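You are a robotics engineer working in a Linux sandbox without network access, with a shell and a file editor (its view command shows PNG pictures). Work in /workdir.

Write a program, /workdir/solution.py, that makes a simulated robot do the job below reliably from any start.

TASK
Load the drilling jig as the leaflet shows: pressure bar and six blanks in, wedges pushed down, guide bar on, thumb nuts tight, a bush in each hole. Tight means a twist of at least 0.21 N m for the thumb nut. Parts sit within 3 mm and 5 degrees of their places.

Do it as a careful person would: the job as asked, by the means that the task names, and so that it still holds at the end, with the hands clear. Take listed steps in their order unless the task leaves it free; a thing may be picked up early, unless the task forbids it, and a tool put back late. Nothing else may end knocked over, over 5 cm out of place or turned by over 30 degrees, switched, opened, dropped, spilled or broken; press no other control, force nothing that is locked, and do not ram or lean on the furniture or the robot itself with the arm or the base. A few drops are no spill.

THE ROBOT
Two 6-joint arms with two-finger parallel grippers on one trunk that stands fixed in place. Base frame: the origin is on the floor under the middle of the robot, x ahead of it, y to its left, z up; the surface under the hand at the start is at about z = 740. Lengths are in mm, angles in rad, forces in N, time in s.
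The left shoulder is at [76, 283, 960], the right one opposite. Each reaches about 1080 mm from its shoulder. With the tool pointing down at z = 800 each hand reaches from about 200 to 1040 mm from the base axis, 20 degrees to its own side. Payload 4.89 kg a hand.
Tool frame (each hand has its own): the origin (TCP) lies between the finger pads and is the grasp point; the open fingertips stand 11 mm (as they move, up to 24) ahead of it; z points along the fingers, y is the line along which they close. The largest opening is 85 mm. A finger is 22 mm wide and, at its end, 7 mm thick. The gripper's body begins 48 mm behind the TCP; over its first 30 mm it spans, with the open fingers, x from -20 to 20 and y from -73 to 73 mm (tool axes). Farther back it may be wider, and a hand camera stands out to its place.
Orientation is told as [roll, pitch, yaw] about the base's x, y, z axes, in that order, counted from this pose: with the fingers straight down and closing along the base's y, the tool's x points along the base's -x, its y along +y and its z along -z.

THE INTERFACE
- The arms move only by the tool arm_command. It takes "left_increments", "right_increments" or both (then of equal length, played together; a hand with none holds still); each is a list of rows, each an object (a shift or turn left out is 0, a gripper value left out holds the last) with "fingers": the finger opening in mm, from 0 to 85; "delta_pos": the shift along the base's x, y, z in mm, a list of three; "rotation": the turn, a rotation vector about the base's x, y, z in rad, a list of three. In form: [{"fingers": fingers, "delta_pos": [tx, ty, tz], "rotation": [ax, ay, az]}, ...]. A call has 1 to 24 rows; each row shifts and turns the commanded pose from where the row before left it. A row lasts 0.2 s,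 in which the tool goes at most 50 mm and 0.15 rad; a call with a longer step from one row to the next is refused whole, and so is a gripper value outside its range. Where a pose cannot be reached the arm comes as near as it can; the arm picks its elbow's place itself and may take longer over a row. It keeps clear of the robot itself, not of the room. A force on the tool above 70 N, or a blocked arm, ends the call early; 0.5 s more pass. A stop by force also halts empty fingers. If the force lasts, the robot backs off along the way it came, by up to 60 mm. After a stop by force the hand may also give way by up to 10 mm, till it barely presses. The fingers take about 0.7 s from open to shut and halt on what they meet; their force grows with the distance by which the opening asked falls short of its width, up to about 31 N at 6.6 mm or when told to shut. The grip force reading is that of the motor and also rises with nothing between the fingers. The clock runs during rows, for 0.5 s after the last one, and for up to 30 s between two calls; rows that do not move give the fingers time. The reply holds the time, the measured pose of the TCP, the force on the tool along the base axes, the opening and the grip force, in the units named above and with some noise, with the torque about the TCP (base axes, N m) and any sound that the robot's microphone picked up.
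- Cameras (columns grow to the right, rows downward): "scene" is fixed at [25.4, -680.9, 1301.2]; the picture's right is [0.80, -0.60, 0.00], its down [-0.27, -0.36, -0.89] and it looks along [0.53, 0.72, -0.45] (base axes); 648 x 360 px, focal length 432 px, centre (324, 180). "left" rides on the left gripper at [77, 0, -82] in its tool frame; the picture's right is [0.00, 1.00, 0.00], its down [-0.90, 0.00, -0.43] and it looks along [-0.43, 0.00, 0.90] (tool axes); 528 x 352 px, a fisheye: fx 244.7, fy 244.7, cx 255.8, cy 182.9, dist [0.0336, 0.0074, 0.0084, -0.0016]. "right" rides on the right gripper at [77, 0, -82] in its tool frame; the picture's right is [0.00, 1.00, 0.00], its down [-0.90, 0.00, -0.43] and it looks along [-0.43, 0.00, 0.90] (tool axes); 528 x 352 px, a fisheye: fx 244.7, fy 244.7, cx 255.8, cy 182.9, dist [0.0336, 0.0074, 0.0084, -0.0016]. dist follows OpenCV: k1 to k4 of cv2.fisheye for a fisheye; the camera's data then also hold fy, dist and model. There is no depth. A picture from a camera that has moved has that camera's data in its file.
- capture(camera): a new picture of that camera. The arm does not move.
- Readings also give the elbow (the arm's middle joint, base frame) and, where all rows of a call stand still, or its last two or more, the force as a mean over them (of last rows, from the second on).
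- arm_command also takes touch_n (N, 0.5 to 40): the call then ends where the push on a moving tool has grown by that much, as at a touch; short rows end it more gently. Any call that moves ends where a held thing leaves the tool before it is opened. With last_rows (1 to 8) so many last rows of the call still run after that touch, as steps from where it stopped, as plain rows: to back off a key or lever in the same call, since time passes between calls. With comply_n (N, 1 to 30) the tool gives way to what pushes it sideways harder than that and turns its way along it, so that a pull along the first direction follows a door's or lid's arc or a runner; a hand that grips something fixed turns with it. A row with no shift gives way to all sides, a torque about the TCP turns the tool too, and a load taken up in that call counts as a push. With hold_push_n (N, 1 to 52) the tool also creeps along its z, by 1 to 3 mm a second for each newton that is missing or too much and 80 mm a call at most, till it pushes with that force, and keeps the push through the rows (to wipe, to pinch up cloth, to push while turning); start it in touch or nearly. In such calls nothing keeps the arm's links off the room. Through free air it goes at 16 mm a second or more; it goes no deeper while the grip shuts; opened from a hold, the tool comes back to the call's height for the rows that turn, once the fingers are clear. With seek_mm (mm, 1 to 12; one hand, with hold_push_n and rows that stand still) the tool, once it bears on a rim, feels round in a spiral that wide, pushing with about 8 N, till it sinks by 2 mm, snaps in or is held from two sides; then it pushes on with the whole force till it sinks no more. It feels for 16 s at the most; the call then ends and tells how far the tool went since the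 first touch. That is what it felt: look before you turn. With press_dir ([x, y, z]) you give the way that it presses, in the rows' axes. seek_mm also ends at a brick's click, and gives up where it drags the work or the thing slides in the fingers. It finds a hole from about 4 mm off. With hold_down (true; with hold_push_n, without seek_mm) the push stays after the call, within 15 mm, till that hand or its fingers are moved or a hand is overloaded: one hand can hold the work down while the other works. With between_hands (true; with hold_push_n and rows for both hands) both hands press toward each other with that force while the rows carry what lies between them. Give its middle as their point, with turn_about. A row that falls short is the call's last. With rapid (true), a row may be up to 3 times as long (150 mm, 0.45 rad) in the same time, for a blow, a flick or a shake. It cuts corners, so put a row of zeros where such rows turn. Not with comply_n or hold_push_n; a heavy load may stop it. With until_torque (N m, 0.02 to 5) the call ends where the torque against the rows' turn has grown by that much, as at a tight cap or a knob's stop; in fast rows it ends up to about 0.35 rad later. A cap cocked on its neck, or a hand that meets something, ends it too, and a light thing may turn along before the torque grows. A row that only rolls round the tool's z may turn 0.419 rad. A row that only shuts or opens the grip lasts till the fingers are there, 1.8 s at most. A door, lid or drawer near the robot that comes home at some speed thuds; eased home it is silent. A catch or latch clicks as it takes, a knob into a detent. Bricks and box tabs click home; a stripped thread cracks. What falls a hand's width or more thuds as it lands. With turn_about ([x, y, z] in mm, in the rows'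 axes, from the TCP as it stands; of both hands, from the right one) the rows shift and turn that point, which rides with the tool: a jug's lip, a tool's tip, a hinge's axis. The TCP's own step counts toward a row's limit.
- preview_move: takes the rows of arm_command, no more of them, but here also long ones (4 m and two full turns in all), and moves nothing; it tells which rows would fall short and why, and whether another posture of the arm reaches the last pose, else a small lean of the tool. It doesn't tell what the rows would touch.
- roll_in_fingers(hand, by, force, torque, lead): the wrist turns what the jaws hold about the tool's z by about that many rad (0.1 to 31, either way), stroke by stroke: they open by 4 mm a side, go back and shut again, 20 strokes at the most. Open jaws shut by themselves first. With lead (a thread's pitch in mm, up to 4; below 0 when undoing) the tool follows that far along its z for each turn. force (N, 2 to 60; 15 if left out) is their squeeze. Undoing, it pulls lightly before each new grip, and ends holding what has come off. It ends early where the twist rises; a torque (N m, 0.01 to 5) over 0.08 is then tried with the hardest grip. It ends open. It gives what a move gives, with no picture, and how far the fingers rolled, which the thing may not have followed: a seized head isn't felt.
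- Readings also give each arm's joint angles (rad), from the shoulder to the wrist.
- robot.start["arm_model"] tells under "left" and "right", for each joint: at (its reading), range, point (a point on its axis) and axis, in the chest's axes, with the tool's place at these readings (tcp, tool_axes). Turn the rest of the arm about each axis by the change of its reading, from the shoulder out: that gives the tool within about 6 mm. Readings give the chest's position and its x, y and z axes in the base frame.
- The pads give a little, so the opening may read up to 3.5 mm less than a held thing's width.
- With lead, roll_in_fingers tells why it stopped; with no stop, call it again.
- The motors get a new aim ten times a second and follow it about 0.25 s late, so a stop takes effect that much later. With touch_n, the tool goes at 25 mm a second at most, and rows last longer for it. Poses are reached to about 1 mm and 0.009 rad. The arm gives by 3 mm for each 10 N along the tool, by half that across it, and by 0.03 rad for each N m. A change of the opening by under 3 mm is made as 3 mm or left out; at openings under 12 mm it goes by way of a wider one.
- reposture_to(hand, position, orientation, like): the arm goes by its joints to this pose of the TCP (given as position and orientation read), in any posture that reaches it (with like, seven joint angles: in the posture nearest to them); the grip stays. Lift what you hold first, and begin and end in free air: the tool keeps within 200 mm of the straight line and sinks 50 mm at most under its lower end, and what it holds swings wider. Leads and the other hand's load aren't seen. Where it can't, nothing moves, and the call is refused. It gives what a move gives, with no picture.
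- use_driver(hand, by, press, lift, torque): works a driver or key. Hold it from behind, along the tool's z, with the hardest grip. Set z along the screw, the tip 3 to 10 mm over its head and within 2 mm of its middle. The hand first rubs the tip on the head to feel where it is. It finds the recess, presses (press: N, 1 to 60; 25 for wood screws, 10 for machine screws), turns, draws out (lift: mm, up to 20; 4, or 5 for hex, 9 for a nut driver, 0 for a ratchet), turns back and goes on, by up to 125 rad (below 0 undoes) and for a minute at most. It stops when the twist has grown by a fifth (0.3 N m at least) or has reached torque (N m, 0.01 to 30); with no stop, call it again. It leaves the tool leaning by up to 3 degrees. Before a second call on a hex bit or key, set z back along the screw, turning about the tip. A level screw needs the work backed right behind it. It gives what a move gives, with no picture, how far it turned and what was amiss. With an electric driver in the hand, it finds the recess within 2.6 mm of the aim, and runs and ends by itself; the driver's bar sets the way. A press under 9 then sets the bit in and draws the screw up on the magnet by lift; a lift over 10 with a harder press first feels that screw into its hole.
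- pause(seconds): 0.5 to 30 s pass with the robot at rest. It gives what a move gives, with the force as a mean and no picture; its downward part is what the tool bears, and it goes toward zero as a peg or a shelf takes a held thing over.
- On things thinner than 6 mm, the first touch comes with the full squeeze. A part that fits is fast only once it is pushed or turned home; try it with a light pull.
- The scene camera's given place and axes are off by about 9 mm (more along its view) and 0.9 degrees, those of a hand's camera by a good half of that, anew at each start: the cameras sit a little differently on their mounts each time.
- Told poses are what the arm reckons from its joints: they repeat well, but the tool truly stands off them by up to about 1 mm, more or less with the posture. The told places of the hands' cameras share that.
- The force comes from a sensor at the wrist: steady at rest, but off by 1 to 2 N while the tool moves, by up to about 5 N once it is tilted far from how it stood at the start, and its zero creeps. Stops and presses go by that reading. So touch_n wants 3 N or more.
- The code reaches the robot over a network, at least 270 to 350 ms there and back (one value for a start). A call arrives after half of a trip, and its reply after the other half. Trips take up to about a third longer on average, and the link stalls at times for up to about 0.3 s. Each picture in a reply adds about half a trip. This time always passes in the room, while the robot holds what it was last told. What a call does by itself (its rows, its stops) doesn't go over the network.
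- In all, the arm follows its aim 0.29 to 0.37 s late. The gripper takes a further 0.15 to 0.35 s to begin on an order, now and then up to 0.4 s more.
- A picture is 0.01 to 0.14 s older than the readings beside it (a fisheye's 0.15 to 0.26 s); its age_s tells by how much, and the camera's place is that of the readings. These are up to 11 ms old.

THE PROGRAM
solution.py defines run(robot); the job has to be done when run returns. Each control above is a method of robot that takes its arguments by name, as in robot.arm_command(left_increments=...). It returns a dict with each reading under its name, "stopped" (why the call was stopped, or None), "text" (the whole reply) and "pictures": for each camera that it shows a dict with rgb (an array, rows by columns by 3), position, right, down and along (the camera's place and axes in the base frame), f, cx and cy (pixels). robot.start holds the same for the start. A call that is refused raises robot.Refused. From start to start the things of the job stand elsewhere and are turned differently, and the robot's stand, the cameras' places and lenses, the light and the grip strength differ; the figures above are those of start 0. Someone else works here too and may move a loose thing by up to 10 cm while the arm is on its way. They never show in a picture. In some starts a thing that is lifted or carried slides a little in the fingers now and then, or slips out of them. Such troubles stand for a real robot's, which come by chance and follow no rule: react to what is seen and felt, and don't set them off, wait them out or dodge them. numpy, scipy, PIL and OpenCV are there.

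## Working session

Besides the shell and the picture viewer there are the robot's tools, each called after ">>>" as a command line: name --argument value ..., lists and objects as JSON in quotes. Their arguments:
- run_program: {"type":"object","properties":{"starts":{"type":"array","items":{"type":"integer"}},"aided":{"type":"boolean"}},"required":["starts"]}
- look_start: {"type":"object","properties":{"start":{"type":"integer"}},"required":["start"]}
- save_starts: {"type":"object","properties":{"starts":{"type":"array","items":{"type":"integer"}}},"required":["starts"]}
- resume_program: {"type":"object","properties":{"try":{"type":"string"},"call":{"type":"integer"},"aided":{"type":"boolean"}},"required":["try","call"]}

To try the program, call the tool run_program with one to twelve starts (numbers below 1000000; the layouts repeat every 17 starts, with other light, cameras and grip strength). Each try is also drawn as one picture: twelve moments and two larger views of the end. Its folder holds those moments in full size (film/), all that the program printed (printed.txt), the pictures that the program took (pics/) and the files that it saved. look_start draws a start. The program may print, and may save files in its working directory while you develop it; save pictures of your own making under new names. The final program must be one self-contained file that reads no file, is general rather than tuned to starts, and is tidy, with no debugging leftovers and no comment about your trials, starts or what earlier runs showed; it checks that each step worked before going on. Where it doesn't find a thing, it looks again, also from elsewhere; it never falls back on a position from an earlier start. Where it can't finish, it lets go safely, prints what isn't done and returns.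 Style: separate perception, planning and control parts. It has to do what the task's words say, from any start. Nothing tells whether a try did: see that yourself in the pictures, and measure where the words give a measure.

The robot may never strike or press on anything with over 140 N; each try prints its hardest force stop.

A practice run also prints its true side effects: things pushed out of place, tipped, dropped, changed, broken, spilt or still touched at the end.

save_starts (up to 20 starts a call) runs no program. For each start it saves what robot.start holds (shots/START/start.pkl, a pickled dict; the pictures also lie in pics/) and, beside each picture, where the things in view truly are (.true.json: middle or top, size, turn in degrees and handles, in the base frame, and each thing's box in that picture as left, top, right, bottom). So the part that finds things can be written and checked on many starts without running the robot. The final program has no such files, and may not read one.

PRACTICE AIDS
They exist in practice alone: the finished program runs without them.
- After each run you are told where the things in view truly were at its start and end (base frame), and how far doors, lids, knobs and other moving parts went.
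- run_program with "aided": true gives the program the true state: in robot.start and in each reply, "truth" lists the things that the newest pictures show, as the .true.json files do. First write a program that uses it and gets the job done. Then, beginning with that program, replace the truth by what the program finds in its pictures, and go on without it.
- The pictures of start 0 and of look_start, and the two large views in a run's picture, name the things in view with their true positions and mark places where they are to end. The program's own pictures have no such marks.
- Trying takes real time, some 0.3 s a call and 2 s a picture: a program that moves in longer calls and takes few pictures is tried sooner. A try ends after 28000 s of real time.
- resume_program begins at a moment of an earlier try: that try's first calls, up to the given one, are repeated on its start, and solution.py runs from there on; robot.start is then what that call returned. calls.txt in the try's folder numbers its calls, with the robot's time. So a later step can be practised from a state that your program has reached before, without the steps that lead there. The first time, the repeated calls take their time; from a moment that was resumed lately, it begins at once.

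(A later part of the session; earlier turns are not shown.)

```bash
cd /workdir; ls runs | tail -30; for d in runs/053_*; do echo "== $d"; ls $d | head; wc -l $d/log.txt 2>/dev/null; done; free -m; df -h /workdir
```

```text
047_start50
048_start57
048_start58
048_start59
048_start60
048_start67
048_start69
048_start70
048_start78
049_start42
049_start44
049_start50
049_start55
049_start56
049_start61
050_start55
051_start42
052_start42
053_start100
053_start101
053_start102
053_start103
053_start104
053_start105
053_start106
053_start107
053_start108
053_start109
053_start44
053_start50
== runs/053_start100
log.txt
pics
printed.txt
solution.py
8 runs/053_start100/log.txt
== runs/053_start101
log.txt
pics
printed.txt
solution.py
9 runs/053_start101/log.txt
== runs/053_start102
log.txt
pics
printed.txt
solution.py
8 runs/053_start102/log.txt
== runs/053_start103
log.txt
pics
printed.txt
solution.py
9 runs/053_start103/log.txt
== runs/053_start104
log.txt
pics
printed.txt
solution.py
9 runs/053_start104/log.txt
== runs/053_start105
log.txt
pics
printed.txt
solution.py
8 runs/053_start105/log.txt
== runs/053_start106
log.txt
pics
printed.txt
solution.py
9 runs/053_start106/log.txt
== runs/053_start107
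log.txt
pics
printed.txt
solution.py
9 runs/053_start107/log.txt
== runs/053_start108
log.txt
pics
printed.txt
solution.py
9 runs/053_start108/log.txt
== runs/053_start109
log.txt
pics
printed.txt
solution.py
8 runs/053_start109/log.txt
== runs/053_start44
log.txt
pics
printed.txt
solution.py
7 runs/053_start44/log.txt
== runs/053_start50
log.txt
pics
printed.txt
solution.py
9 runs/053_start50/log.txt
               total        used        free      shared  buff/cache   available
Mem:            3984         305        3761          13          84        3679
Swap:              0           0           0
Filesystem      Size  Used Avail Use% Mounted on
/dev/vda        252G  3.4G   78G   5% /
```

```bash
cd /workdir; cat dev/build.sh; wc -l src/*.py solution.py; cat dev/hooks.py
```

```text
#!/bin/bash
# build.sh final | dev [extra.py]
cd /workdir
cat src/[0-9]_*.py > solution.py
if [ "$1" = dev ]; then cat dev/hooks.py ${2:-} >> solution.py; fi
python3 -m py_compile solution.py && wc -l solution.py
   196 src/1_geometry.py
   182 src/2_models.py
   262 src/3_views.py
   272 src/4_finding.py
   301 src/5_planning.py
   155 src/6_control.py
   432 src/7_job.py
  1905 solution.py
  3705 total


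# ---------------- development hooks ----------------
import pickle as _pickle, time as _time, traceback as _traceback
np.set_printoptions(precision=1, suppress=True, linewidth=220)
_D = dict(n=0, truth=[], t=0, log=[], job=None, prints=0, resume=None)
_NAMES = {'pressure bar': 'pressure bar', 'blank': 'slat blank', 'wedge': 'clamping wedge', 'guide bar': 'guide bar', 'bush': 'drill bush', 'thumb nut': 'thumb nut'}
_KINDS = {k.name: k for k in (JIG, LEAFLET, RACK, BOARD, BAR, BLANK, WEDGE, GUIDE, NUT, BUSH)}
_F = open('log.txt', 'w')
def _p(*a): _F.write(f"[{_D['n']} {_D['t']:.0f}s] " + ' '.join(map(str, a)) + '\n'); _F.flush()
_print = print
def print(*a):
    _p('PRINT', *a); _D['prints'] += 1
    if _D['prints'] < 6 or 'end' in a[0] or 'CRASH' in a[0] or 'not done' in a[0]: _print(_D['n'], *a)
class _Robot:
    def __init__(s, r):
        s._r = r; s.start = r.start; s.Refused = r.Refused
        if _D['resume']: s.start = {**_D['resume']['start'], **{k: v for k, v in r.start.items() if k != 'pictures'}}
    def __getattr__(s, name):
        f = getattr(s._r, name)
        def call(**kw):
            r = f(**kw); _D['n'] += 1; _D['t'] = r.get('time', _D['t'])
            if 'truth' in r: _D['truth'] = r['truth']
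            extra = [l for l in r['text'].split('\n') if not l.startswith(('left_', 'right_', 'time', 'chest', 'stopped', 'truth')) and 'stops so far' not in l and 'joints allow' not in l] if name != 'capture' else []
            if (r.get('stopped') and 'changed by as much' not in r['stopped']) or extra: _p('   !', name, r.get('stopped'), extra)
            return r
        return call
def _tr(body):
    T = [t for t in (_D['truth'] or []) if t['name'] == _NAMES.get(body.kind.name)]
    if not T: return ''
    t = min(T, key=lambda t: np.linalg.norm(body.middle - t['centre']))
    return f"err{body.middle - t['centre']} tilt{t['tilt']}"
def _yaw(p): return round(float(np.degrees(np.arctan2(p[1, 0], p[0, 0]))), 1)
def _hook(owner, name, after):
    f = owner[name] if isinstance(owner, dict) else getattr(owner, name)
    def g(*a, **k):
        r = f(*a, **k); after(r, *a, **k); return r
    if isinstance(owner, dict): owner[name] = g
    else: setattr(owner, name, g)
def _b(b): return b and (b.kind.name, b.pose.copy(), b.score)
def _ub(b): return b and Body(_KINDS[b[0]], b[1].copy(), b[2])
def _state(j):
    w = j.world
    return dict(fix={k: _b(getattr(w, k)) for k in ('jig', 'leaflet', 'rack', 'board')}, loose=[_b(b) for b in w.loose], first=[_b(b) for b in w.first_parts],
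                seated={SEATS.index(s): _b(b) for s, b in w.seated.items()},
                arms={a.name: dict(aim=a.aim, checks=a.checks.copy(), held=a.held, width=a.width, part=_b(a.part), camera=dict(a.camera.__dict__)) for a in j.arms})
def _restore(j, s):
    w = j.world
    for k, b in s['fix'].items(): setattr(w, k, _ub(b))
    w.loose = [_ub(b) for b in s['loose']]; w.first_parts = [_ub(b) for b in s['first']]; w.seated = {SEATS[i]: _ub(b) for i, b in s['seated'].items()}
    for a in j.arms:
        d = dict(s['arms'][a.name]); a.camera.__dict__.update(d.pop('camera')); a.part = _ub(d.pop('part')); a.__dict__.update(d)
    for hand, pic, opening in _D['resume'].get('views', []):
        v = View(dict(pic, rgb=cv2.imdecode(pic['rgb'], 1)), getattr(j, hand).camera, opening); w.first_views.append(v)
def _look(v, arm):
    v.n = _D['n']; j = _D['job']
    _D['log'].append(dict(n=v.n, hand=arm.name, opening=arm.opening, told=v.told, mount=arm.camera.mount, error=arm.camera.error, tint=arm.camera.bench_tint, truth=_D['truth'], fits=[],
                          bodies=[_b(b) for b in j.world.bodies()], held=arm.part and (arm.part.kind.name, arm.held.copy()), state=_state(j)))
    v.entry = _D['log'][-1]
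_hook(Arm, 'look', _look)
def _fit(r, body, views, doubt, *a):
    if len(views) == 1 or (0 < len(views) < 4 and a[1:]):
        for v in views: v.entry['fits'].append((body.kind.name, body.pose.copy(), r.pose, r.score))
        d = inverse(body.pose) @ r.pose
        if body.kind is not JIG: _p(f'   fit{len(views)} {body.kind.name} {r.score:.2f} d{r.middle - body.middle} r{np.degrees(rotation_vector(d[:3, :3]))} {_tr(r)}')
        else: _p(f'   jig {r.score:.2f} {r.pose[:3, 3]} {_yaw(r.pose)}')
_hook(globals(), 'fit_body', _fit)
def _held(r, kind, held, view, others):
    view.entry['fits'].append((kind.name, view.tool @ held, view.tool @ r[0], r[1]))
    pads = shift(z=fingertip(view.opening) - 8); d = inverse(pads) @ r[0] @ inverse(held) @ pads
    _p(f'   held {kind.name} {r[1]:.2f} w{view.opening} F{[a for a in _D['job'].arms if a.part][0].force} T{[a for a in _D['job'].arms if a.part][0].torque * 100}', '' if np.allclose(d, np.eye(4), atol=1e-4) else f'SLID d{d[:3, 3]} r{np.degrees(rotation_vector(d[:3, :3]))}', _tr(Body(kind, view.tool @ r[0])))
_hook(globals(), 'fit_held', _held)
_hook(globals(), 'calibrate', lambda r, cam, far, close, jig: _p(f'calibrated {len(close)} {r.score:.2f} {r.pose[:3, 3]} {_yaw(r.pose)} mount {cam.error[:3, 3]} {1000 * rotation_vector(cam.error[:3, :3])}'))
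_hook(globals(), 'find_lying', lambda r, kind, *a: _p('found', kind.name, ' '.join(f'{b.score:.2f}{b.middle[:2].round()}z{b.pose[2, 2]:.0f}' for b in r)))
_hook(globals(), 'find_racked', lambda r, *a: _p('racked', ' '.join(f'{b.kind.name[0]}{b.score:.2f}' for b in r)))
_hook(globals(), 'find_fixture', lambda r, *a: _p('fixture', r.kind.name, f'{r.score:.2f} {r.pose[:3, 3]} {_yaw(r.pose)}'))
_hook(World, 'is_foreign', lambda r, w, b: _p('   foreign', r, b.middle))
def _plan(r, job, parts, ways):
    if not r: return parts and _p('NOPLAN', [(b.kind.name, b.middle) for b in parts])
    part, arm, m, make = r; way = getattr(make, '__name__', 'seat'); a, b = m.pick.pose @ m.grip.tool, m.place.pose @ m.grip.tool
    _p(f"PLAN {part.kind.name} {make.args[0].x if way == 'seat' else ''} {arm.name} {way} from {part.middle} cost {m.grip.cost:.1f} {m.pick.cost:.1f} {m.place.cost:.1f} yaw {np.degrees(arm.reach.coordinates(a)[3]):.0f}>{np.degrees(arm.reach.coordinates(b)[3]):.0f} slant {np.degrees(slant(a)):.0f}>{np.degrees(slant(b)):.0f} open {m.pick.opening} {m.place.opening}")
_hook(Job, 'plan', _plan)
_hook(Arm, 'feel', lambda r, arm, goal, **k: _p(f'   feel {r} rest{arm.pose[:3, 3] - goal[:3, 3]} rot{np.degrees(rotation_vector(arm.pose[:3, :3] @ goal[:3, :3].T))} F{arm.force} w{arm.opening}'))
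_hook(Arm, 'press', lambda r, arm, force: _p(f'   press {r} tip {arm.pose[2, 3] - fingertip(0):.1f} F{arm.force}'))
_hook(Arm, 'screw', lambda r, arm, *a: _p(f'   screw {r} z{(arm.pose @ arm.held)[2, 3]:.1f} F{arm.force} w{arm.opening}'))
_hook(Arm, 'seek', lambda r, arm, *a: _p(f'   seek {r} {(arm.pose @ arm.held)[:3, 3]} F{arm.force}'))
_hook(Arm, 'is_caught', lambda r, arm: _p('   CAUGHT', r))
_hook(World, 'find_in_seat', lambda r, *a: _p('   in seat', [(b.middle, round(b.score, 2)) for b in r]))
_hook(World, 'shows_seated', lambda r, w, seat, views: r or _p('   NOT SHOWN', seat.kind.name, seat.x))
_hook(Arm, 'rub', lambda r, arm, *a: _p(f'   rub {(arm.pose @ arm.held)[:3, 3]} {_yaw(arm.pose)} F{arm.force} T{arm.torque * 100}'))
def _read(r, arm, reply): arm.torque = np.array(reply[f'{arm.name}_torque'])
_hook(Arm, 'read', _read)
_hook(Job, 'feel_for_stop', lambda r, job, arm, tool: _p('   stop', (r - tool)[:3, 3]))
def _init(r, job, robot):
    _D.update(job=job)
    if _D['resume']: _restore(job, _D['resume']['state']); _D['n'] = _D['resume']['n']
_hook(Job, '__init__', _init)
_run = run
def run(robot):
    t = _time.process_time(); wrapped = _Robot(robot)
    start = {**wrapped.start, 'pictures': {k: {**p, 'rgb': None} for k, p in wrapped.start['pictures'].items()}}
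    try: _run(wrapped)
    except Exception: print('CRASH ' + _traceback.format_exc())
    print('end; cpu', round(_time.process_time() - t), 'seated', len(_D['job'].world.seated))
    _pickle.dump(_D['log'], open('log.pkl', 'wb')); _pickle.dump(start, open('start.pkl', 'wb'))
```

```bash
cd /workdir; for d in runs/053_start100 runs/053_start44 runs/053_start107; do echo "== $d"; cat $d/log.txt; cat $d/printed.txt; ls -la --time-style=full-iso $d $d/pics | head -30; done; dmesg 2>/dev/null | tail -20
```

```text
== runs/053_start100
[18 30s] fixture jig 0.51 [693.3  19.3 733.6] -90.1
[18 30s] fixture leaflet 0.77 [857.1  57.8 735. ] 0.3
[30 58s] calibrated 6 0.58 [688.5  20.1 740. ] -90.0 mount [-1.4 -0.7  0.5] [-1.2 -2.8 -1.7]
[41 84s] calibrated 5 0.59 [688.2  19.6 739.9] -90.0 mount [-0.9 -0.3 -7.5] [ 1.8  2.3 -2.8]
[41 84s] fixture rack 0.54 [704.6 288.1 740. ] 71.8
[41 84s] racked b0.43 b0.52 w0.54 w0.55 b0.49 b0.44 b0.39 b0.42
[41 84s] fixture bush board 0.68 [ 703.7 -285.4  740. ] 179.9
[41 84s] found pressure bar 0.82[557.  49.]z1 0.35[641. 419.]z0 0.32[650. 450.]z1 0.30[652. 405.]z1
runs/053_start100:
total 116
drwxr-xr-x   4 agent agent  4096 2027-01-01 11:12:52.420370853 +0000 .
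drwxr-xr-x 115 agent agent  4096 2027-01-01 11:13:05.284371395 +0000 ..
drwxr-xr-x   2 agent agent  4096 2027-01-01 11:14:07.596374023 +0000 .link
-rw-r--r--   1 agent agent   570 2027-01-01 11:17:06.156381555 +0000 log.txt
drwxr-xr-x   2 agent agent  4096 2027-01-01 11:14:07.590009524 +0000 pics
-rw-r--r--   1 agent agent     0 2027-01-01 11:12:51.998389637 +0000 printed.txt
-rw-r--r--   1 agent agent 95516 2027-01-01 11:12:51.687294974 +0000 solution.py

runs/053_start100/pics:
total 5884
drwxr-xr-x 2 agent agent   4096 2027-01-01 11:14:07.590009524 +0000 .
drwxr-xr-x 4 agent agent   4096 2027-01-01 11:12:52.420370853 +0000 ..
-rw-r--r-- 1 agent agent    267 1970-01-01 00:00:00.000000000 +0000 000_left.json
-rw-r--r-- 1 agent agent 249791 1970-01-01 00:00:00.000000000 +0000 000_left.png
-rw-r--r-- 1 agent agent    271 1970-01-01 00:00:00.000000000 +0000 000_right.json
-rw-r--r-- 1 agent agent 278118 1970-01-01 00:00:00.000000000 +0000 000_right.png
-rw-r--r-- 1 agent agent    197 1970-01-01 00:00:00.000000000 +0000 000_scene.json
-rw-r--r-- 1 agent agent 321676 1970-01-01 00:00:00.000000000 +0000 000_scene.png
-rw-r--r-- 1 agent agent    266 1970-01-01 00:00:00.000000000 +0000 004_right.json
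-rw-r--r-- 1 agent agent 271218 1970-01-01 00:00:00.000000000 +0000 004_right.png
-rw-r--r-- 1 agent agent    270 1970-01-01 00:00:00.000000000 +0000 006_right.json
-rw-r--r-- 1 agent agent 272414 1970-01-01 00:00:00.000000000 +0000 006_right.png
-rw-r--r-- 1 agent agent    270 1970-01-01 00:00:00.000000000 +0000 009_right.json
-rw-r--r-- 1 agent agent 281253 1970-01-01 00:00:00.000000000 +0000 009_right.png
-rw-r--r-- 1 agent agent    272 1970-01-01 00:00:00.000000000 +0000 011_right.json
-rw-r--r-- 1 agent agent 279610 1970-01-01 00:00:00.000000000 +0000 011_right.png
-rw-r--r-- 1 agent agent    267 1970-01-01 00:00:00.000000000 +0000 015_left.json
-rw-r--r-- 1 agent agent 245616 1970-01-01 00:00:00.000000000 +0000 015_left.png
== runs/053_start44
[18 31s] fixture jig 0.52 [644.7  16.1 734.5] -89.6
[18 31s] fixture leaflet 0.64 [769.9 134.4 735.6] -6.2
[30 60s] calibrated 6 0.55 [637.4  20.4 740.1] -90.0 mount [-4.6  6.   5.4] [-0.2  5.5 -4. ]
[43 90s] calibrated 6 0.60 [637.9  20.  739.4] -90.0 mount [ 3.6 -7.6 -7.7] [-4.  -0.3  9.3]
[43 90s] fixture rack 0.55 [563.6 263.6 740. ] 88.6
[43 90s] racked b0.55 b0.51 w0.53 w0.58 b0.49 b0.52 b0.51 b0.54
[43 90s] fixture bush board 0.68 [ 652.6 -284.7  740. ] 180.0
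runs/053_start44:
total 116
drwxr-xr-x   4 agent agent  4096 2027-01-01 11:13:07.080371471 +0000 .
drwxr-xr-x 115 agent agent  4096 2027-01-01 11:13:05.284371395 +0000 ..
drwxr-xr-x   2 agent agent  4096 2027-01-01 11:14:35.100375183 +0000 .link
-rw-r--r--   1 agent agent   471 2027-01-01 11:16:37.772380358 +0000 log.txt
drwxr-xr-x   2 agent agent  4096 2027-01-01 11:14:35.090391154 +0000 pics
-rw-r--r--   1 agent agent     0 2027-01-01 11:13:05.472371403 +0000 printed.txt
-rw-r--r--   1 agent agent 95516 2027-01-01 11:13:04.939369783 +0000 solution.py

runs/053_start44/pics:
total 5764
drwxr-xr-x 2 agent agent   4096 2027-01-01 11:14:35.090391154 +0000 .
drwxr-xr-x 4 agent agent   4096 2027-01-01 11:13:07.080371471 +0000 ..
-rw-r--r-- 1 agent agent    269 1970-01-01 00:00:00.000000000 +0000 000_left.json
-rw-r--r-- 1 agent agent 237210 1970-01-01 00:00:00.000000000 +0000 000_left.png
-rw-r--r-- 1 agent agent    270 1970-01-01 00:00:00.000000000 +0000 000_right.json
-rw-r--r-- 1 agent agent 251599 1970-01-01 00:00:00.000000000 +0000 000_right.png
-rw-r--r-- 1 agent agent    197 1970-01-01 00:00:00.000000000 +0000 000_scene.json
-rw-r--r-- 1 agent agent 384621 1970-01-01 00:00:00.000000000 +0000 000_scene.png
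-rw-r--r-- 1 agent agent    270 1970-01-01 00:00:00.000000000 +0000 004_right.json
-rw-r--r-- 1 agent agent 241651 1970-01-01 00:00:00.000000000 +0000 004_right.png
-rw-r--r-- 1 agent agent    271 1970-01-01 00:00:00.000000000 +0000 006_right.json
-rw-r--r-- 1 agent agent 241980 1970-01-01 00:00:00.000000000 +0000 006_right.png
-rw-r--r-- 1 agent agent    266 1970-01-01 00:00:00.000000000 +0000 009_right.json
-rw-r--r-- 1 agent agent 260111 1970-01-01 00:00:00.000000000 +0000 009_right.png
-rw-r--r-- 1 agent agent    272 1970-01-01 00:00:00.000000000 +0000 011_right.json
-rw-r--r-- 1 agent agent 253952 1970-01-01 00:00:00.000000000 +0000 011_right.png
-rw-r--r-- 1 agent agent    264 1970-01-01 00:00:00.000000000 +0000 015_left.json
-rw-r--r-- 1 agent agent 224033 1970-01-01 00:00:00.000000000 +0000 015_left.png
== runs/053_start107
[18 30s] fixture jig 0.53 [682.6 -29.3 741.3] -90.2
[18 30s] fixture leaflet 0.76 [840.3 -26.4 740.8] -0.4
[28 55s] calibrated 5 0.58 [688.  -29.8 740. ] -90.0 mount [-4.8 -6.1  0.6] [-4.6 -0.1  5.3]
[41 84s] calibrated 6 0.63 [687.8 -30.2 739.9] -90.0 mount [-0.4  4.7  2.9] [-2.4 -1.1 -5.7]
[41 84s] fixture rack 0.54 [676.3 231.3 740. ] 62.7
[41 84s] racked b0.52 b0.49 w0.55 w0.58 b0.53 b0.48 b0.42 b0.45
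[41 84s] fixture bush board 0.70 [ 703.1 -335.2  740. ] -0.1
[41 84s] found pressure bar 0.81[ 409. -104.]z1 0.34[696. 414.]z0 0.33[642. 368.]z0 0.33[654. 443.]z1 0.31[649. 399.]z1
[41 84s] found guide bar 0.81[ 673. -248.]z1
runs/053_start107:
total 116
drwxr-xr-x   4 agent agent  4096 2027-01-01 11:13:07.352371482 +0000 .
drwxr-xr-x 115 agent agent  4096 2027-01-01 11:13:05.284371395 +0000 ..
drwxr-xr-x   2 agent agent  4096 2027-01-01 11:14:23.888374711 +0000 .link
-rw-r--r--   1 agent agent   635 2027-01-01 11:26:01.572404138 +0000 log.txt
drwxr-xr-x   2 agent agent  4096 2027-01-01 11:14:23.874262411 +0000 pics
-rw-r--r--   1 agent agent     0 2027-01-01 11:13:05.668371411 +0000 printed.txt
-rw-r--r--   1 agent agent 95516 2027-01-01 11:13:05.291478275 +0000 solution.py

runs/053_start107/pics:
total 5876
drwxr-xr-x 2 agent agent   4096 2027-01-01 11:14:23.874262411 +0000 .
drwxr-xr-x 4 agent agent   4096 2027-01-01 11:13:07.352371482 +0000 ..
-rw-r--r-- 1 agent agent    269 1970-01-01 00:00:00.000000000 +0000 000_left.json
-rw-r--r-- 1 agent agent 267581 1970-01-01 00:00:00.000000000 +0000 000_left.png
-rw-r--r-- 1 agent agent    270 1970-01-01 00:00:00.000000000 +0000 000_right.json
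-rw-r--r-- 1 agent agent 248729 1970-01-01 00:00:00.000000000 +0000 000_right.png
-rw-r--r-- 1 agent agent    196 1970-01-01 00:00:00.000000000 +0000 000_scene.json
-rw-r--r-- 1 agent agent 386639 1970-01-01 00:00:00.000000000 +0000 000_scene.png
-rw-r--r-- 1 agent agent    270 1970-01-01 00:00:00.000000000 +0000 003_right.json
-rw-r--r-- 1 agent agent 233132 1970-01-01 00:00:00.000000000 +0000 003_right.png
-rw-r--r-- 1 agent agent    270 1970-01-01 00:00:00.000000000 +0000 006_right.json
-rw-r--r-- 1 agent agent 239333 1970-01-01 00:00:00.000000000 +0000 006_right.png
-rw-r--r-- 1 agent agent    266 1970-01-01 00:00:00.000000000 +0000 009_right.json
-rw-r--r-- 1 agent agent 255931 1970-01-01 00:00:00.000000000 +0000 009_right.png
-rw-r--r-- 1 agent agent    270 1970-01-01 00:00:00.000000000 +0000 011_right.json
-rw-r--r-- 1 agent agent 248465 1970-01-01 00:00:00.000000000 +0000 011_right.png
-rw-r--r-- 1 agent agent    268 1970-01-01 00:00:00.000000000 +0000 015_left.json
-rw-r--r-- 1 agent agent 263815 1970-01-01 00:00:00.000000000 +0000 015_left.png
```

```bash
cd /workdir; cat src/1_geometry.py src/2_models.py
```

```text
"""Load the drilling jig: pressure bar, blanks, wedges, guide bar, thumb nuts and bushes.

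Sections: geometry, the things of the job, perception, planning, control, the job.
Lengths are in mm, angles in rad, forces in N; a pose is a 4 x 4 matrix in the base frame.
"""
import itertools
from collections import namedtuple
from dataclasses import dataclass, replace
from functools import cached_property, lru_cache, partial

import cv2
import numpy as np
from scipy.spatial.transform import Rotation


class Trouble(Exception):
    """A step did not work."""


# ======================================================================================
# Geometry
# ======================================================================================

def frame(axes=np.eye(3), position=(0, 0, 0)):
    pose = np.eye(4)
    pose[:3, :3], pose[:3, 3] = axes, position
    return pose


def shift(x=0.0, y=0.0, z=0.0):
    return frame(position=(x, y, z))


def turn(x=0.0, y=0.0, z=0.0):
    """The pose of a rotation vector."""
    return twisted((0, 0, 0, x, y, z))


def inverse(pose):
    return frame(pose[:3, :3].T, -pose[:3, :3].T @ pose[:3, 3])


def carry(pose, points):
    return np.asarray(points, float) @ pose[:3, :3].T + pose[:3, 3]


def rotation_vector(axes):
    return Rotation.from_matrix(axes).as_rotvec()


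def twisted(twist):
    """The pose of a shift (twist[:3]) and a rotation vector (twist[3:])."""
    return frame(cv2.Rodrigues(np.array(twist[3:], float))[0], twist[:3])


def nudge(pose, twist, about):
    """The pose shifted and turned by a twist, in and about the frame `about`."""
    return about @ twisted(twist) @ inverse(about) @ pose


def unit(vectors):
    return vectors / (np.linalg.norm(vectors, axis=-1, keepdims=True) + 1e-12)


def angle_between(a, b):
    return float(np.arccos(np.clip(unit(np.asarray(a, float)) @ unit(np.asarray(b, float)), -1, 1)))


def wrap(angle):
    return (angle + np.pi) % (2 * np.pi) - np.pi


# A convex piece spans two rings of corners. Its style tells which edges show: all of them
# ("flat"), the rims and the outline ("round"), or only the upper rim ("hole").
Piece = namedtuple("Piece", "low high style", defaults=["flat"])


def rectangle(xs, ys, z):
    (x0, x1), (y0, y1) = sorted(xs), sorted(ys)
    return np.array([[x0, y0, z], [x1, y0, z], [x1, y1, z], [x0, y1, z]], float)


def ring(radius, z, x=0.0, y=0.0, corners=24):
    angles = (np.arange(corners) + 0.5) * 2 * np.pi / corners
    return np.c_[x + radius * np.cos(angles), y + radius * np.sin(angles), np.full(corners, z)]


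def box(xs, ys, zs):
    return Piece(rectangle(xs, ys, zs[0]), rectangle(xs, ys, zs[1]))


def drum(radius, zs, x=0.0, y=0.0):
    return Piece(ring(radius, zs[0], x, y), ring(radius, zs[1], x, y), "round")


def hole(radius, z, x=0.0, y=0.0):
    """The rim of a hole in a level face; a face at z <= 0 looks down."""
    lift = 0.01 if z > 0 else -0.01
    return Piece(ring(radius, z - lift, x, y), ring(radius, z + lift, x, y), "hole")


def _spread(start, end, step):
    """Fractions that put points about `step` apart between two points."""
    count = max(1, int(round(np.linalg.norm(end - start) / step)))
    return (np.arange(count)[:, None] + 0.5) / count


def _plane(corners, inside):
    middle = corners.mean(0)
    normal = unit(np.cross(corners - middle, np.roll(corners, -1, 0) - middle).sum(0))
    normal *= np.sign(normal @ (middle - inside))
    return np.r_[normal, normal @ middle]


class Shape:
    """A solid of convex pieces, with points spread along its edges and over its faces."""

    def __init__(self, pieces, step=1.5):
        self.pieces, self.step = pieces, step
        self.solids = [piece for piece in pieces if piece.style != "hole"]
        self.corners = np.vstack([np.vstack(piece[:2]) for piece in pieces])
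        self.middle = (self.corners.min(0) + self.corners.max(0)) / 2
        self.size = np.ptp(self.corners, axis=0)
        self.radius = np.linalg.norm(self.corners - self.middle, axis=1).max()
        self.faces = [self._faces(piece) for piece in self.solids]
        self.planes = np.vstack(self.faces)
        self.first_plane = np.cumsum([0] + [len(faces) for faces in self.faces[:-1]])

    @staticmethod
    def _faces(piece):
        """The planes of a piece: its two caps, then its sides."""
        low, high = piece[:2]
        sides = np.stack([low, np.roll(low, -1, 0), np.roll(high, -1, 0), high], 1)
        inside = (low.mean(0) + high.mean(0)) / 2
        return np.array([_plane(corners, inside) for corners in [low, high, *sides]])

    @cached_property
    def edges(self):
        """Edge points: place, direction, the two faces that meet there, and whether it is smooth."""
        rows = []
        for piece in self.pieces:
            (low, high, style), faces = piece, self._faces(piece)
            for i in range(len(low)):
                side, before = faces[2 + i], faces[2 + (i - 1) % len(low)]
                j = (i + 1) % len(low)
                lines = [(high[i], high[j], faces[1], faces[1] if style == "hole" else side, False)]
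                if style != "hole":
                    lines += [(low[i], low[j], faces[0], side, False),
                              (low[i], high[i], side, before, style == "round")]
                for start, end, *meeting in lines:
                    rows += [(start + t * (end - start), unit(end - start), *meeting)
                             for t in _spread(start, end, self.step)]
        return [np.array(column) for column in zip(*rows)]

    @cached_property
    def skin(self):
        """Points on the faces, with their outward normals."""
        points, normals = [], []
        for (low, high, _), faces in zip(self.solids, self.faces):
            for i in range(len(low)):
                j = (i + 1) % len(low)
                patches = [(low[i], low[j], low.mean(0), low.mean(0), faces[0]),
                           (high[i], high[j], high.mean(0), high.mean(0), faces[1]),
                           (low[i], low[j], high[i], high[j], faces[2 + i])]
                for a, b, c, d, plane in patches:
                    for t in _spread((a + b) / 2, (c + d) / 2, 2 * self.step):
                        start, end = a + t * (c - a), b + t * (d - b)
                        points.append(start + _spread(start, end, 2 * self.step) * (end - start))
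                        normals.append(np.tile(plane[:3], (len(points[-1]), 1)))
        return np.vstack(points), np.vstack(normals)

    @cached_property
    def cloud(self):
        """Points all over it."""
        return np.vstack([self.corners, self.edges[0][~self.edges[4]], self.skin[0]])

    def hides(self, points, eye):
        """Which points the solid hides from the eye (both in its own frame)."""
        hidden = np.zeros(len(points), bool)
        sight = points - eye
        along = np.clip(sight @ (self.middle - eye) / (sight ** 2).sum(1), 0, 1)
        near = np.linalg.norm(eye + along[:, None] * sight - self.middle, axis=1) < self.radius
        if near.any():
            normals, offsets = self.planes[:, :3], self.planes[:, 3] - 0.15
            at_eye, at_point = normals @ eye - offsets, points[near] @ normals.T - offsets
            crossing = at_eye / (at_eye - at_point + 1e-12)
            enter = np.where(at_eye > 0, np.where(at_point > 0, 2, crossing), 0)
            leave = np.where((at_point > 0) & (at_eye <= 0), crossing, 1)
            hidden[near] = (np.maximum.reduceat(enter, self.first_plane, 1)
                            < np.minimum.reduceat(leave, self.first_plane, 1)).any(1)
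        return hidden

    def distance(self, points):
        """How far points (in the solid's frame) lie outside it, at the least."""
        heights = points @ self.planes[:, :3].T - self.planes[:, 3]
        return np.maximum.reduceat(heights, self.first_plane, 1).min(1)


# ======================================================================================
# The things of the job
# ======================================================================================

TABLE = 740.0                       # about the height of the bench
BENCH = ((290, 1000), (-600, 480))  # the part of the bench on which the job's things may lie

# The jig's frame lies on the bench midway between the studs: x along the row of pockets,
# y toward the back wall. A part's frame lies in the middle of its foot as it sits in the jig.
FLOOR, STOP_TOP, POST_TOP, STUD_TOP = 20.0, 49.5, 140.4, 165.0
POCKETS = (-85, -51, -17, 17, 51, 85)
STUDS = (-135.1, 135.1)
NOTCHES = (-51, 51)
GUIDE_TOP = POST_TOP + 16
SHANK = 15.5
SLOTS, SLOT_FLOOR = list(itertools.product((-28, 28), (-72, -24, 24, 72))), 6.0
BOARD_HOLES = list(itertools.product((-50, 0, 50), (-25, 25)))


def _jig():
    pieces = [box((-157.5, 157.5), (-68.1, 39.7), (0, FLOOR)), box((-112, 112), (11.5, 31.5), (FLOOR, 80))]
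    for side, stud, notch in zip((-1, 1), STUDS, NOTCHES):
        pieces += [box((121.3 * side, 148.6 * side), (-16, 15.6), (FLOOR, POST_TOP)),
                   drum(4, (POST_TOP, STUD_TOP), stud),
                   box((108.5 * side, 119.4 * side), (-41, -9), (FLOOR, STOP_TOP)),
                   box((notch - 23.8, notch - 13.2), (-60.7, -34.2), (FLOOR, 69.5)),
                   box((notch + 13.2, notch + 23.8), (-60.7, -34.2), (FLOOR, 69.5)),
                   Piece(rectangle((notch - 13.2, notch + 13.2), (-60.7, -36), FLOOR),
                         rectangle((notch - 13.2, notch + 13.2), (-60.7, -41.2), 69.5))]
    for x in range(-102, 103, 34):
        pieces += [box((x - 8.9, x + 8.9), (-8.8, 11.5), (FLOOR, 48)),
                   Piece(rectangle((x - 8.9, x + 8.9), (-8.8, 11.5), 48),
                         rectangle((x - 6.9, x + 6.9), (-8.8, 11.5), 50))]
    return Shape(pieces, step=3)


def fingertip(opening):
    """How far the fingertips stand ahead of the TCP."""
    return np.sqrt(57.5 ** 2 - (opening / 2 - 5.7) ** 2) - 33


@lru_cache(maxsize=None)
def fingers(opening):
    """The fingers with their linkage, in the tool's frame."""
    inner, tip, knuckle = opening / 2, fingertip(opening), 64.5 + 0.11 * opening
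    pieces = [box((-20, 20), (-38, 38), (-70, -49))]
    for side in (-1, 1):
        def section(x, near, far, z):
            return rectangle((-x, x), (side * near, side * far), z)
        pieces += [Piece(section(11, inner, inner + 7.5, tip - 38), section(11, inner, inner + 7.5, tip)),
                   Piece(section(11, inner, inner + 15, tip - 38), section(11, inner, inner + 14.5, tip - 8)),
                   Piece(section(14, inner, inner + 32, tip - 56), section(14, inner, inner + 32, tip - 37)),
                   Piece(section(20, 2, knuckle, -68), section(20, inner, inner + 32, tip - 46)),
                   Piece(section(20, 2, knuckle, -80), section(20, 2, knuckle, -68))]
    return Shape(pieces, step=3.5)


PALM = Shape([box((-17, 17), (-64, 64), (-100, -80)), box((-22, 22), (-42, 42), (-105, -70)),
              box((38, 100), (-18, 18), (-130, -75)), box((-56, -30), (-20, 20), (-120, -75)),
              drum(39, (-200, -100)), drum(48, (-310, -195))], step=6)
WRIST = Shape([box((40, 160), (-190, 190), (-55, 55))], step=10)

# A colour is a range of redness, blueness and brightness, each against the bench (View.tints).
GREEN = ((-1, -0.24), (-0.1, 0.25), (-3, 0.3))
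ORANGE = ((0.2, 2), (-1, -0.05), (-3, 1))
SILVER = ((-0.3, -0.07), (0.06, 0.5), (-0.3, 2))
STEEL = ((-0.3, -0.06), (0.06, 0.5), (-3, 0.1))
BRASS = ((-0.25, 0.6), (-3, -0.18), (-2, 1))
PALE = ((-0.25, 0.1), (-0.25, 0.15), (0.12, 2))
BROWN = ((0.05, 0.6), (-0.3, 0.15), (-3, -0.2))
DARK = ((-0.12, 0.25), (-0.2, 0.15), (-3, -0.35))

UPRIGHT, UPSIDE_DOWN = np.eye(4), turn(x=np.pi)
ON_X_FACE, ON_Y_FACE = turn(y=np.pi / 2), turn(x=np.pi / 2)


@dataclass(frozen=True, eq=False)
class Kind:
    """A sort of thing.

    `rests` are the ways in which it can lie, and turned by `period` it looks the same. It is found
    by the colour and outline of its `marks`, or else of its whole shape, `sink` under their top.
    A `plain` one has that colour on all sides.
    """
    name: str
    shape: Shape
    colour: tuple
    rests: tuple = (UPRIGHT,)
    period: float = np.pi
    marks: Shape = None
    sink: float = 0.0
    plain: bool = False

    def resting(self, rest, x=0.0, y=0.0, yaw=0.0, height=TABLE):
        """Its pose with the middle over (x, y), lying on a level surface."""
        middle, lowest = carry(rest, self.shape.middle), carry(rest, self.shape.corners)[:, 2].min()
        return shift(x, y, height) @ turn(z=yaw) @ shift(-middle[0], -middle[1], -lowest) @ rest


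JIG = Kind("jig", _jig(), GREEN, marks=Shape([box((-157.5, 157.5), (-68.1, 39.7), (0, FLOOR))]))
LEAFLET = Kind("leaflet", Shape([Piece(rectangle((0, 280), (-213.5, 213.5), 0),
                                       rectangle((139, 141), (-213.5, 213.5), 277))], step=5),
               SILVER, marks=Shape([box((0, 24), (-213.5, 213.5), (0, 1))]))
RACK = Kind("rack", Shape([box((-52, 52), (-98, 98), (0, 31))], step=3), PALE,
            marks=Shape([box((x - 7.5, x + 7.5), (y - 11.5, y + 11.5), (0, 120 + SLOT_FLOOR)) for x, y in SLOTS]))
BOARD = Kind("bush board", Shape([box((-68, 68), (-42, 42), (0, 18))]
                                 + [hole(6.9, 18, *place) for place in BOARD_HOLES], step=2),
             DARK, marks=Shape([drum(6.9, (0, 18), *place) for place in BOARD_HOLES]))
BAR = Kind("pressure bar", Shape([box((-107.5, 107.5), (-9, 9), (0, 50))], step=2), ORANGE, (UPRIGHT, ON_Y_FACE),
           plain=True)
BLANK = Kind("blank", Shape([box((-7.5, 7.5), (-11.5, 11.5), (0, 120))]), PALE, (UPRIGHT, ON_X_FACE, ON_Y_FACE))
WEDGE = Kind("wedge", Shape([Piece(rectangle((-12.5, 12.5), (-3.85, 3.85), 0), rectangle((-12.5, 12.5), (-8, 8), 80))]),
             BROWN, (ON_X_FACE, turn(x=np.pi / 2 - 0.052)))
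GUIDE = Kind("guide bar", Shape([box((-152, 152), (-15, 15), (0, 16))]
                                + [hole(6.25, z, x) for x in POCKETS for z in (0, 16)]
                                + [hole(4.45, z, x) for x in STUDS for z in (0, 16)], step=2),
             SILVER, (UPRIGHT, ON_Y_FACE), plain=True)
NUT = Kind("thumb nut", Shape([drum(9.5, (0, 8)), Piece(ring(16.1, 8, corners=8), ring(16.1, 20, corners=8)),
                               hole(4.4, 0), hole(4.4, 20)], step=1),
           STEEL, (UPRIGHT, UPSIDE_DOWN, ON_Y_FACE), np.pi / 4, sink=2, plain=True)
BUSH = Kind("bush", Shape([drum(6, (0, SHANK)), drum(9, (SHANK, 26)), hole(4.25, 0), hole(4.25, 26)], step=1),
            BRASS, (UPRIGHT, UPSIDE_DOWN, turn(x=np.radians(77))), 0.0, sink=6, plain=True)


@dataclass(eq=False)
class Body:
    """One thing: where it was last seen, how surely, and whether that was from close by."""
    kind: Kind
    pose: np.ndarray
    score: float = 0.0
    checked: bool = False

    @property
    def upright(self):
        return self.pose[2, 2] > 0.95

    @property
    def shape(self):
        return self.kind.shape

    @property
    def middle(self):
        return carry(self.pose, self.shape.middle)

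    def reversed(self):
        """The same thing, turned the other way round on the spot."""
        pivot = carry(self.pose, (self.kind.marks or self.shape).middle)
        return Body(self.kind, nudge(self.pose, (0, 0, 0, 0, 0, np.pi), shift(*pivot)))

    def distance(self, points):
        return self.shape.distance(carry(inverse(self.pose), points))


@dataclass(frozen=True, eq=False)
class Seat:
    """Where a part goes, in the jig's frame.

    It is sighted at `entry` above that, can meet something from `mouth` on, is lowered till it bears
    `touch`, and counts as put in once it is `slack` above its place or less.
    """
    kind: Kind
    x: float
    y: float
    z: float
    entry: float
    mouth: float
    touch: float = 5.0
    slack: float = 3.0

    def pose(self, jig):
        return jig.pose @ shift(self.x, self.y, self.z)


BAR_SEAT = Seat(BAR, 0, -23.5, FLOOR, 62, 50, slack=6)
BLANK_SEATS = [Seat(BLANK, x, -1.2, FLOOR, 72, 60, touch=8, slack=6) for x in POCKETS[::-1]]
WEDGE_SEATS = [Seat(WEDGE, x, -35.3, FLOOR + 6, 72, 44, slack=25) for x in NOTCHES[::-1]]
GUIDE_SEAT = Seat(GUIDE, 0, 0, POST_TOP, 37, STUD_TOP - POST_TOP, touch=8, slack=21)
NUT_SEATS = [Seat(NUT, x, 0, GUIDE_TOP, 22, STUD_TOP - GUIDE_TOP, slack=10) for x in STUDS]
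BUSH_SEATS = [Seat(BUSH, x, 0, GUIDE_TOP - SHANK, 28, SHANK, slack=6.5) for x in POCKETS]
SEATS = [BAR_SEAT, *BLANK_SEATS, *WEDGE_SEATS, GUIDE_SEAT, *NUT_SEATS, *BUSH_SEATS]
```

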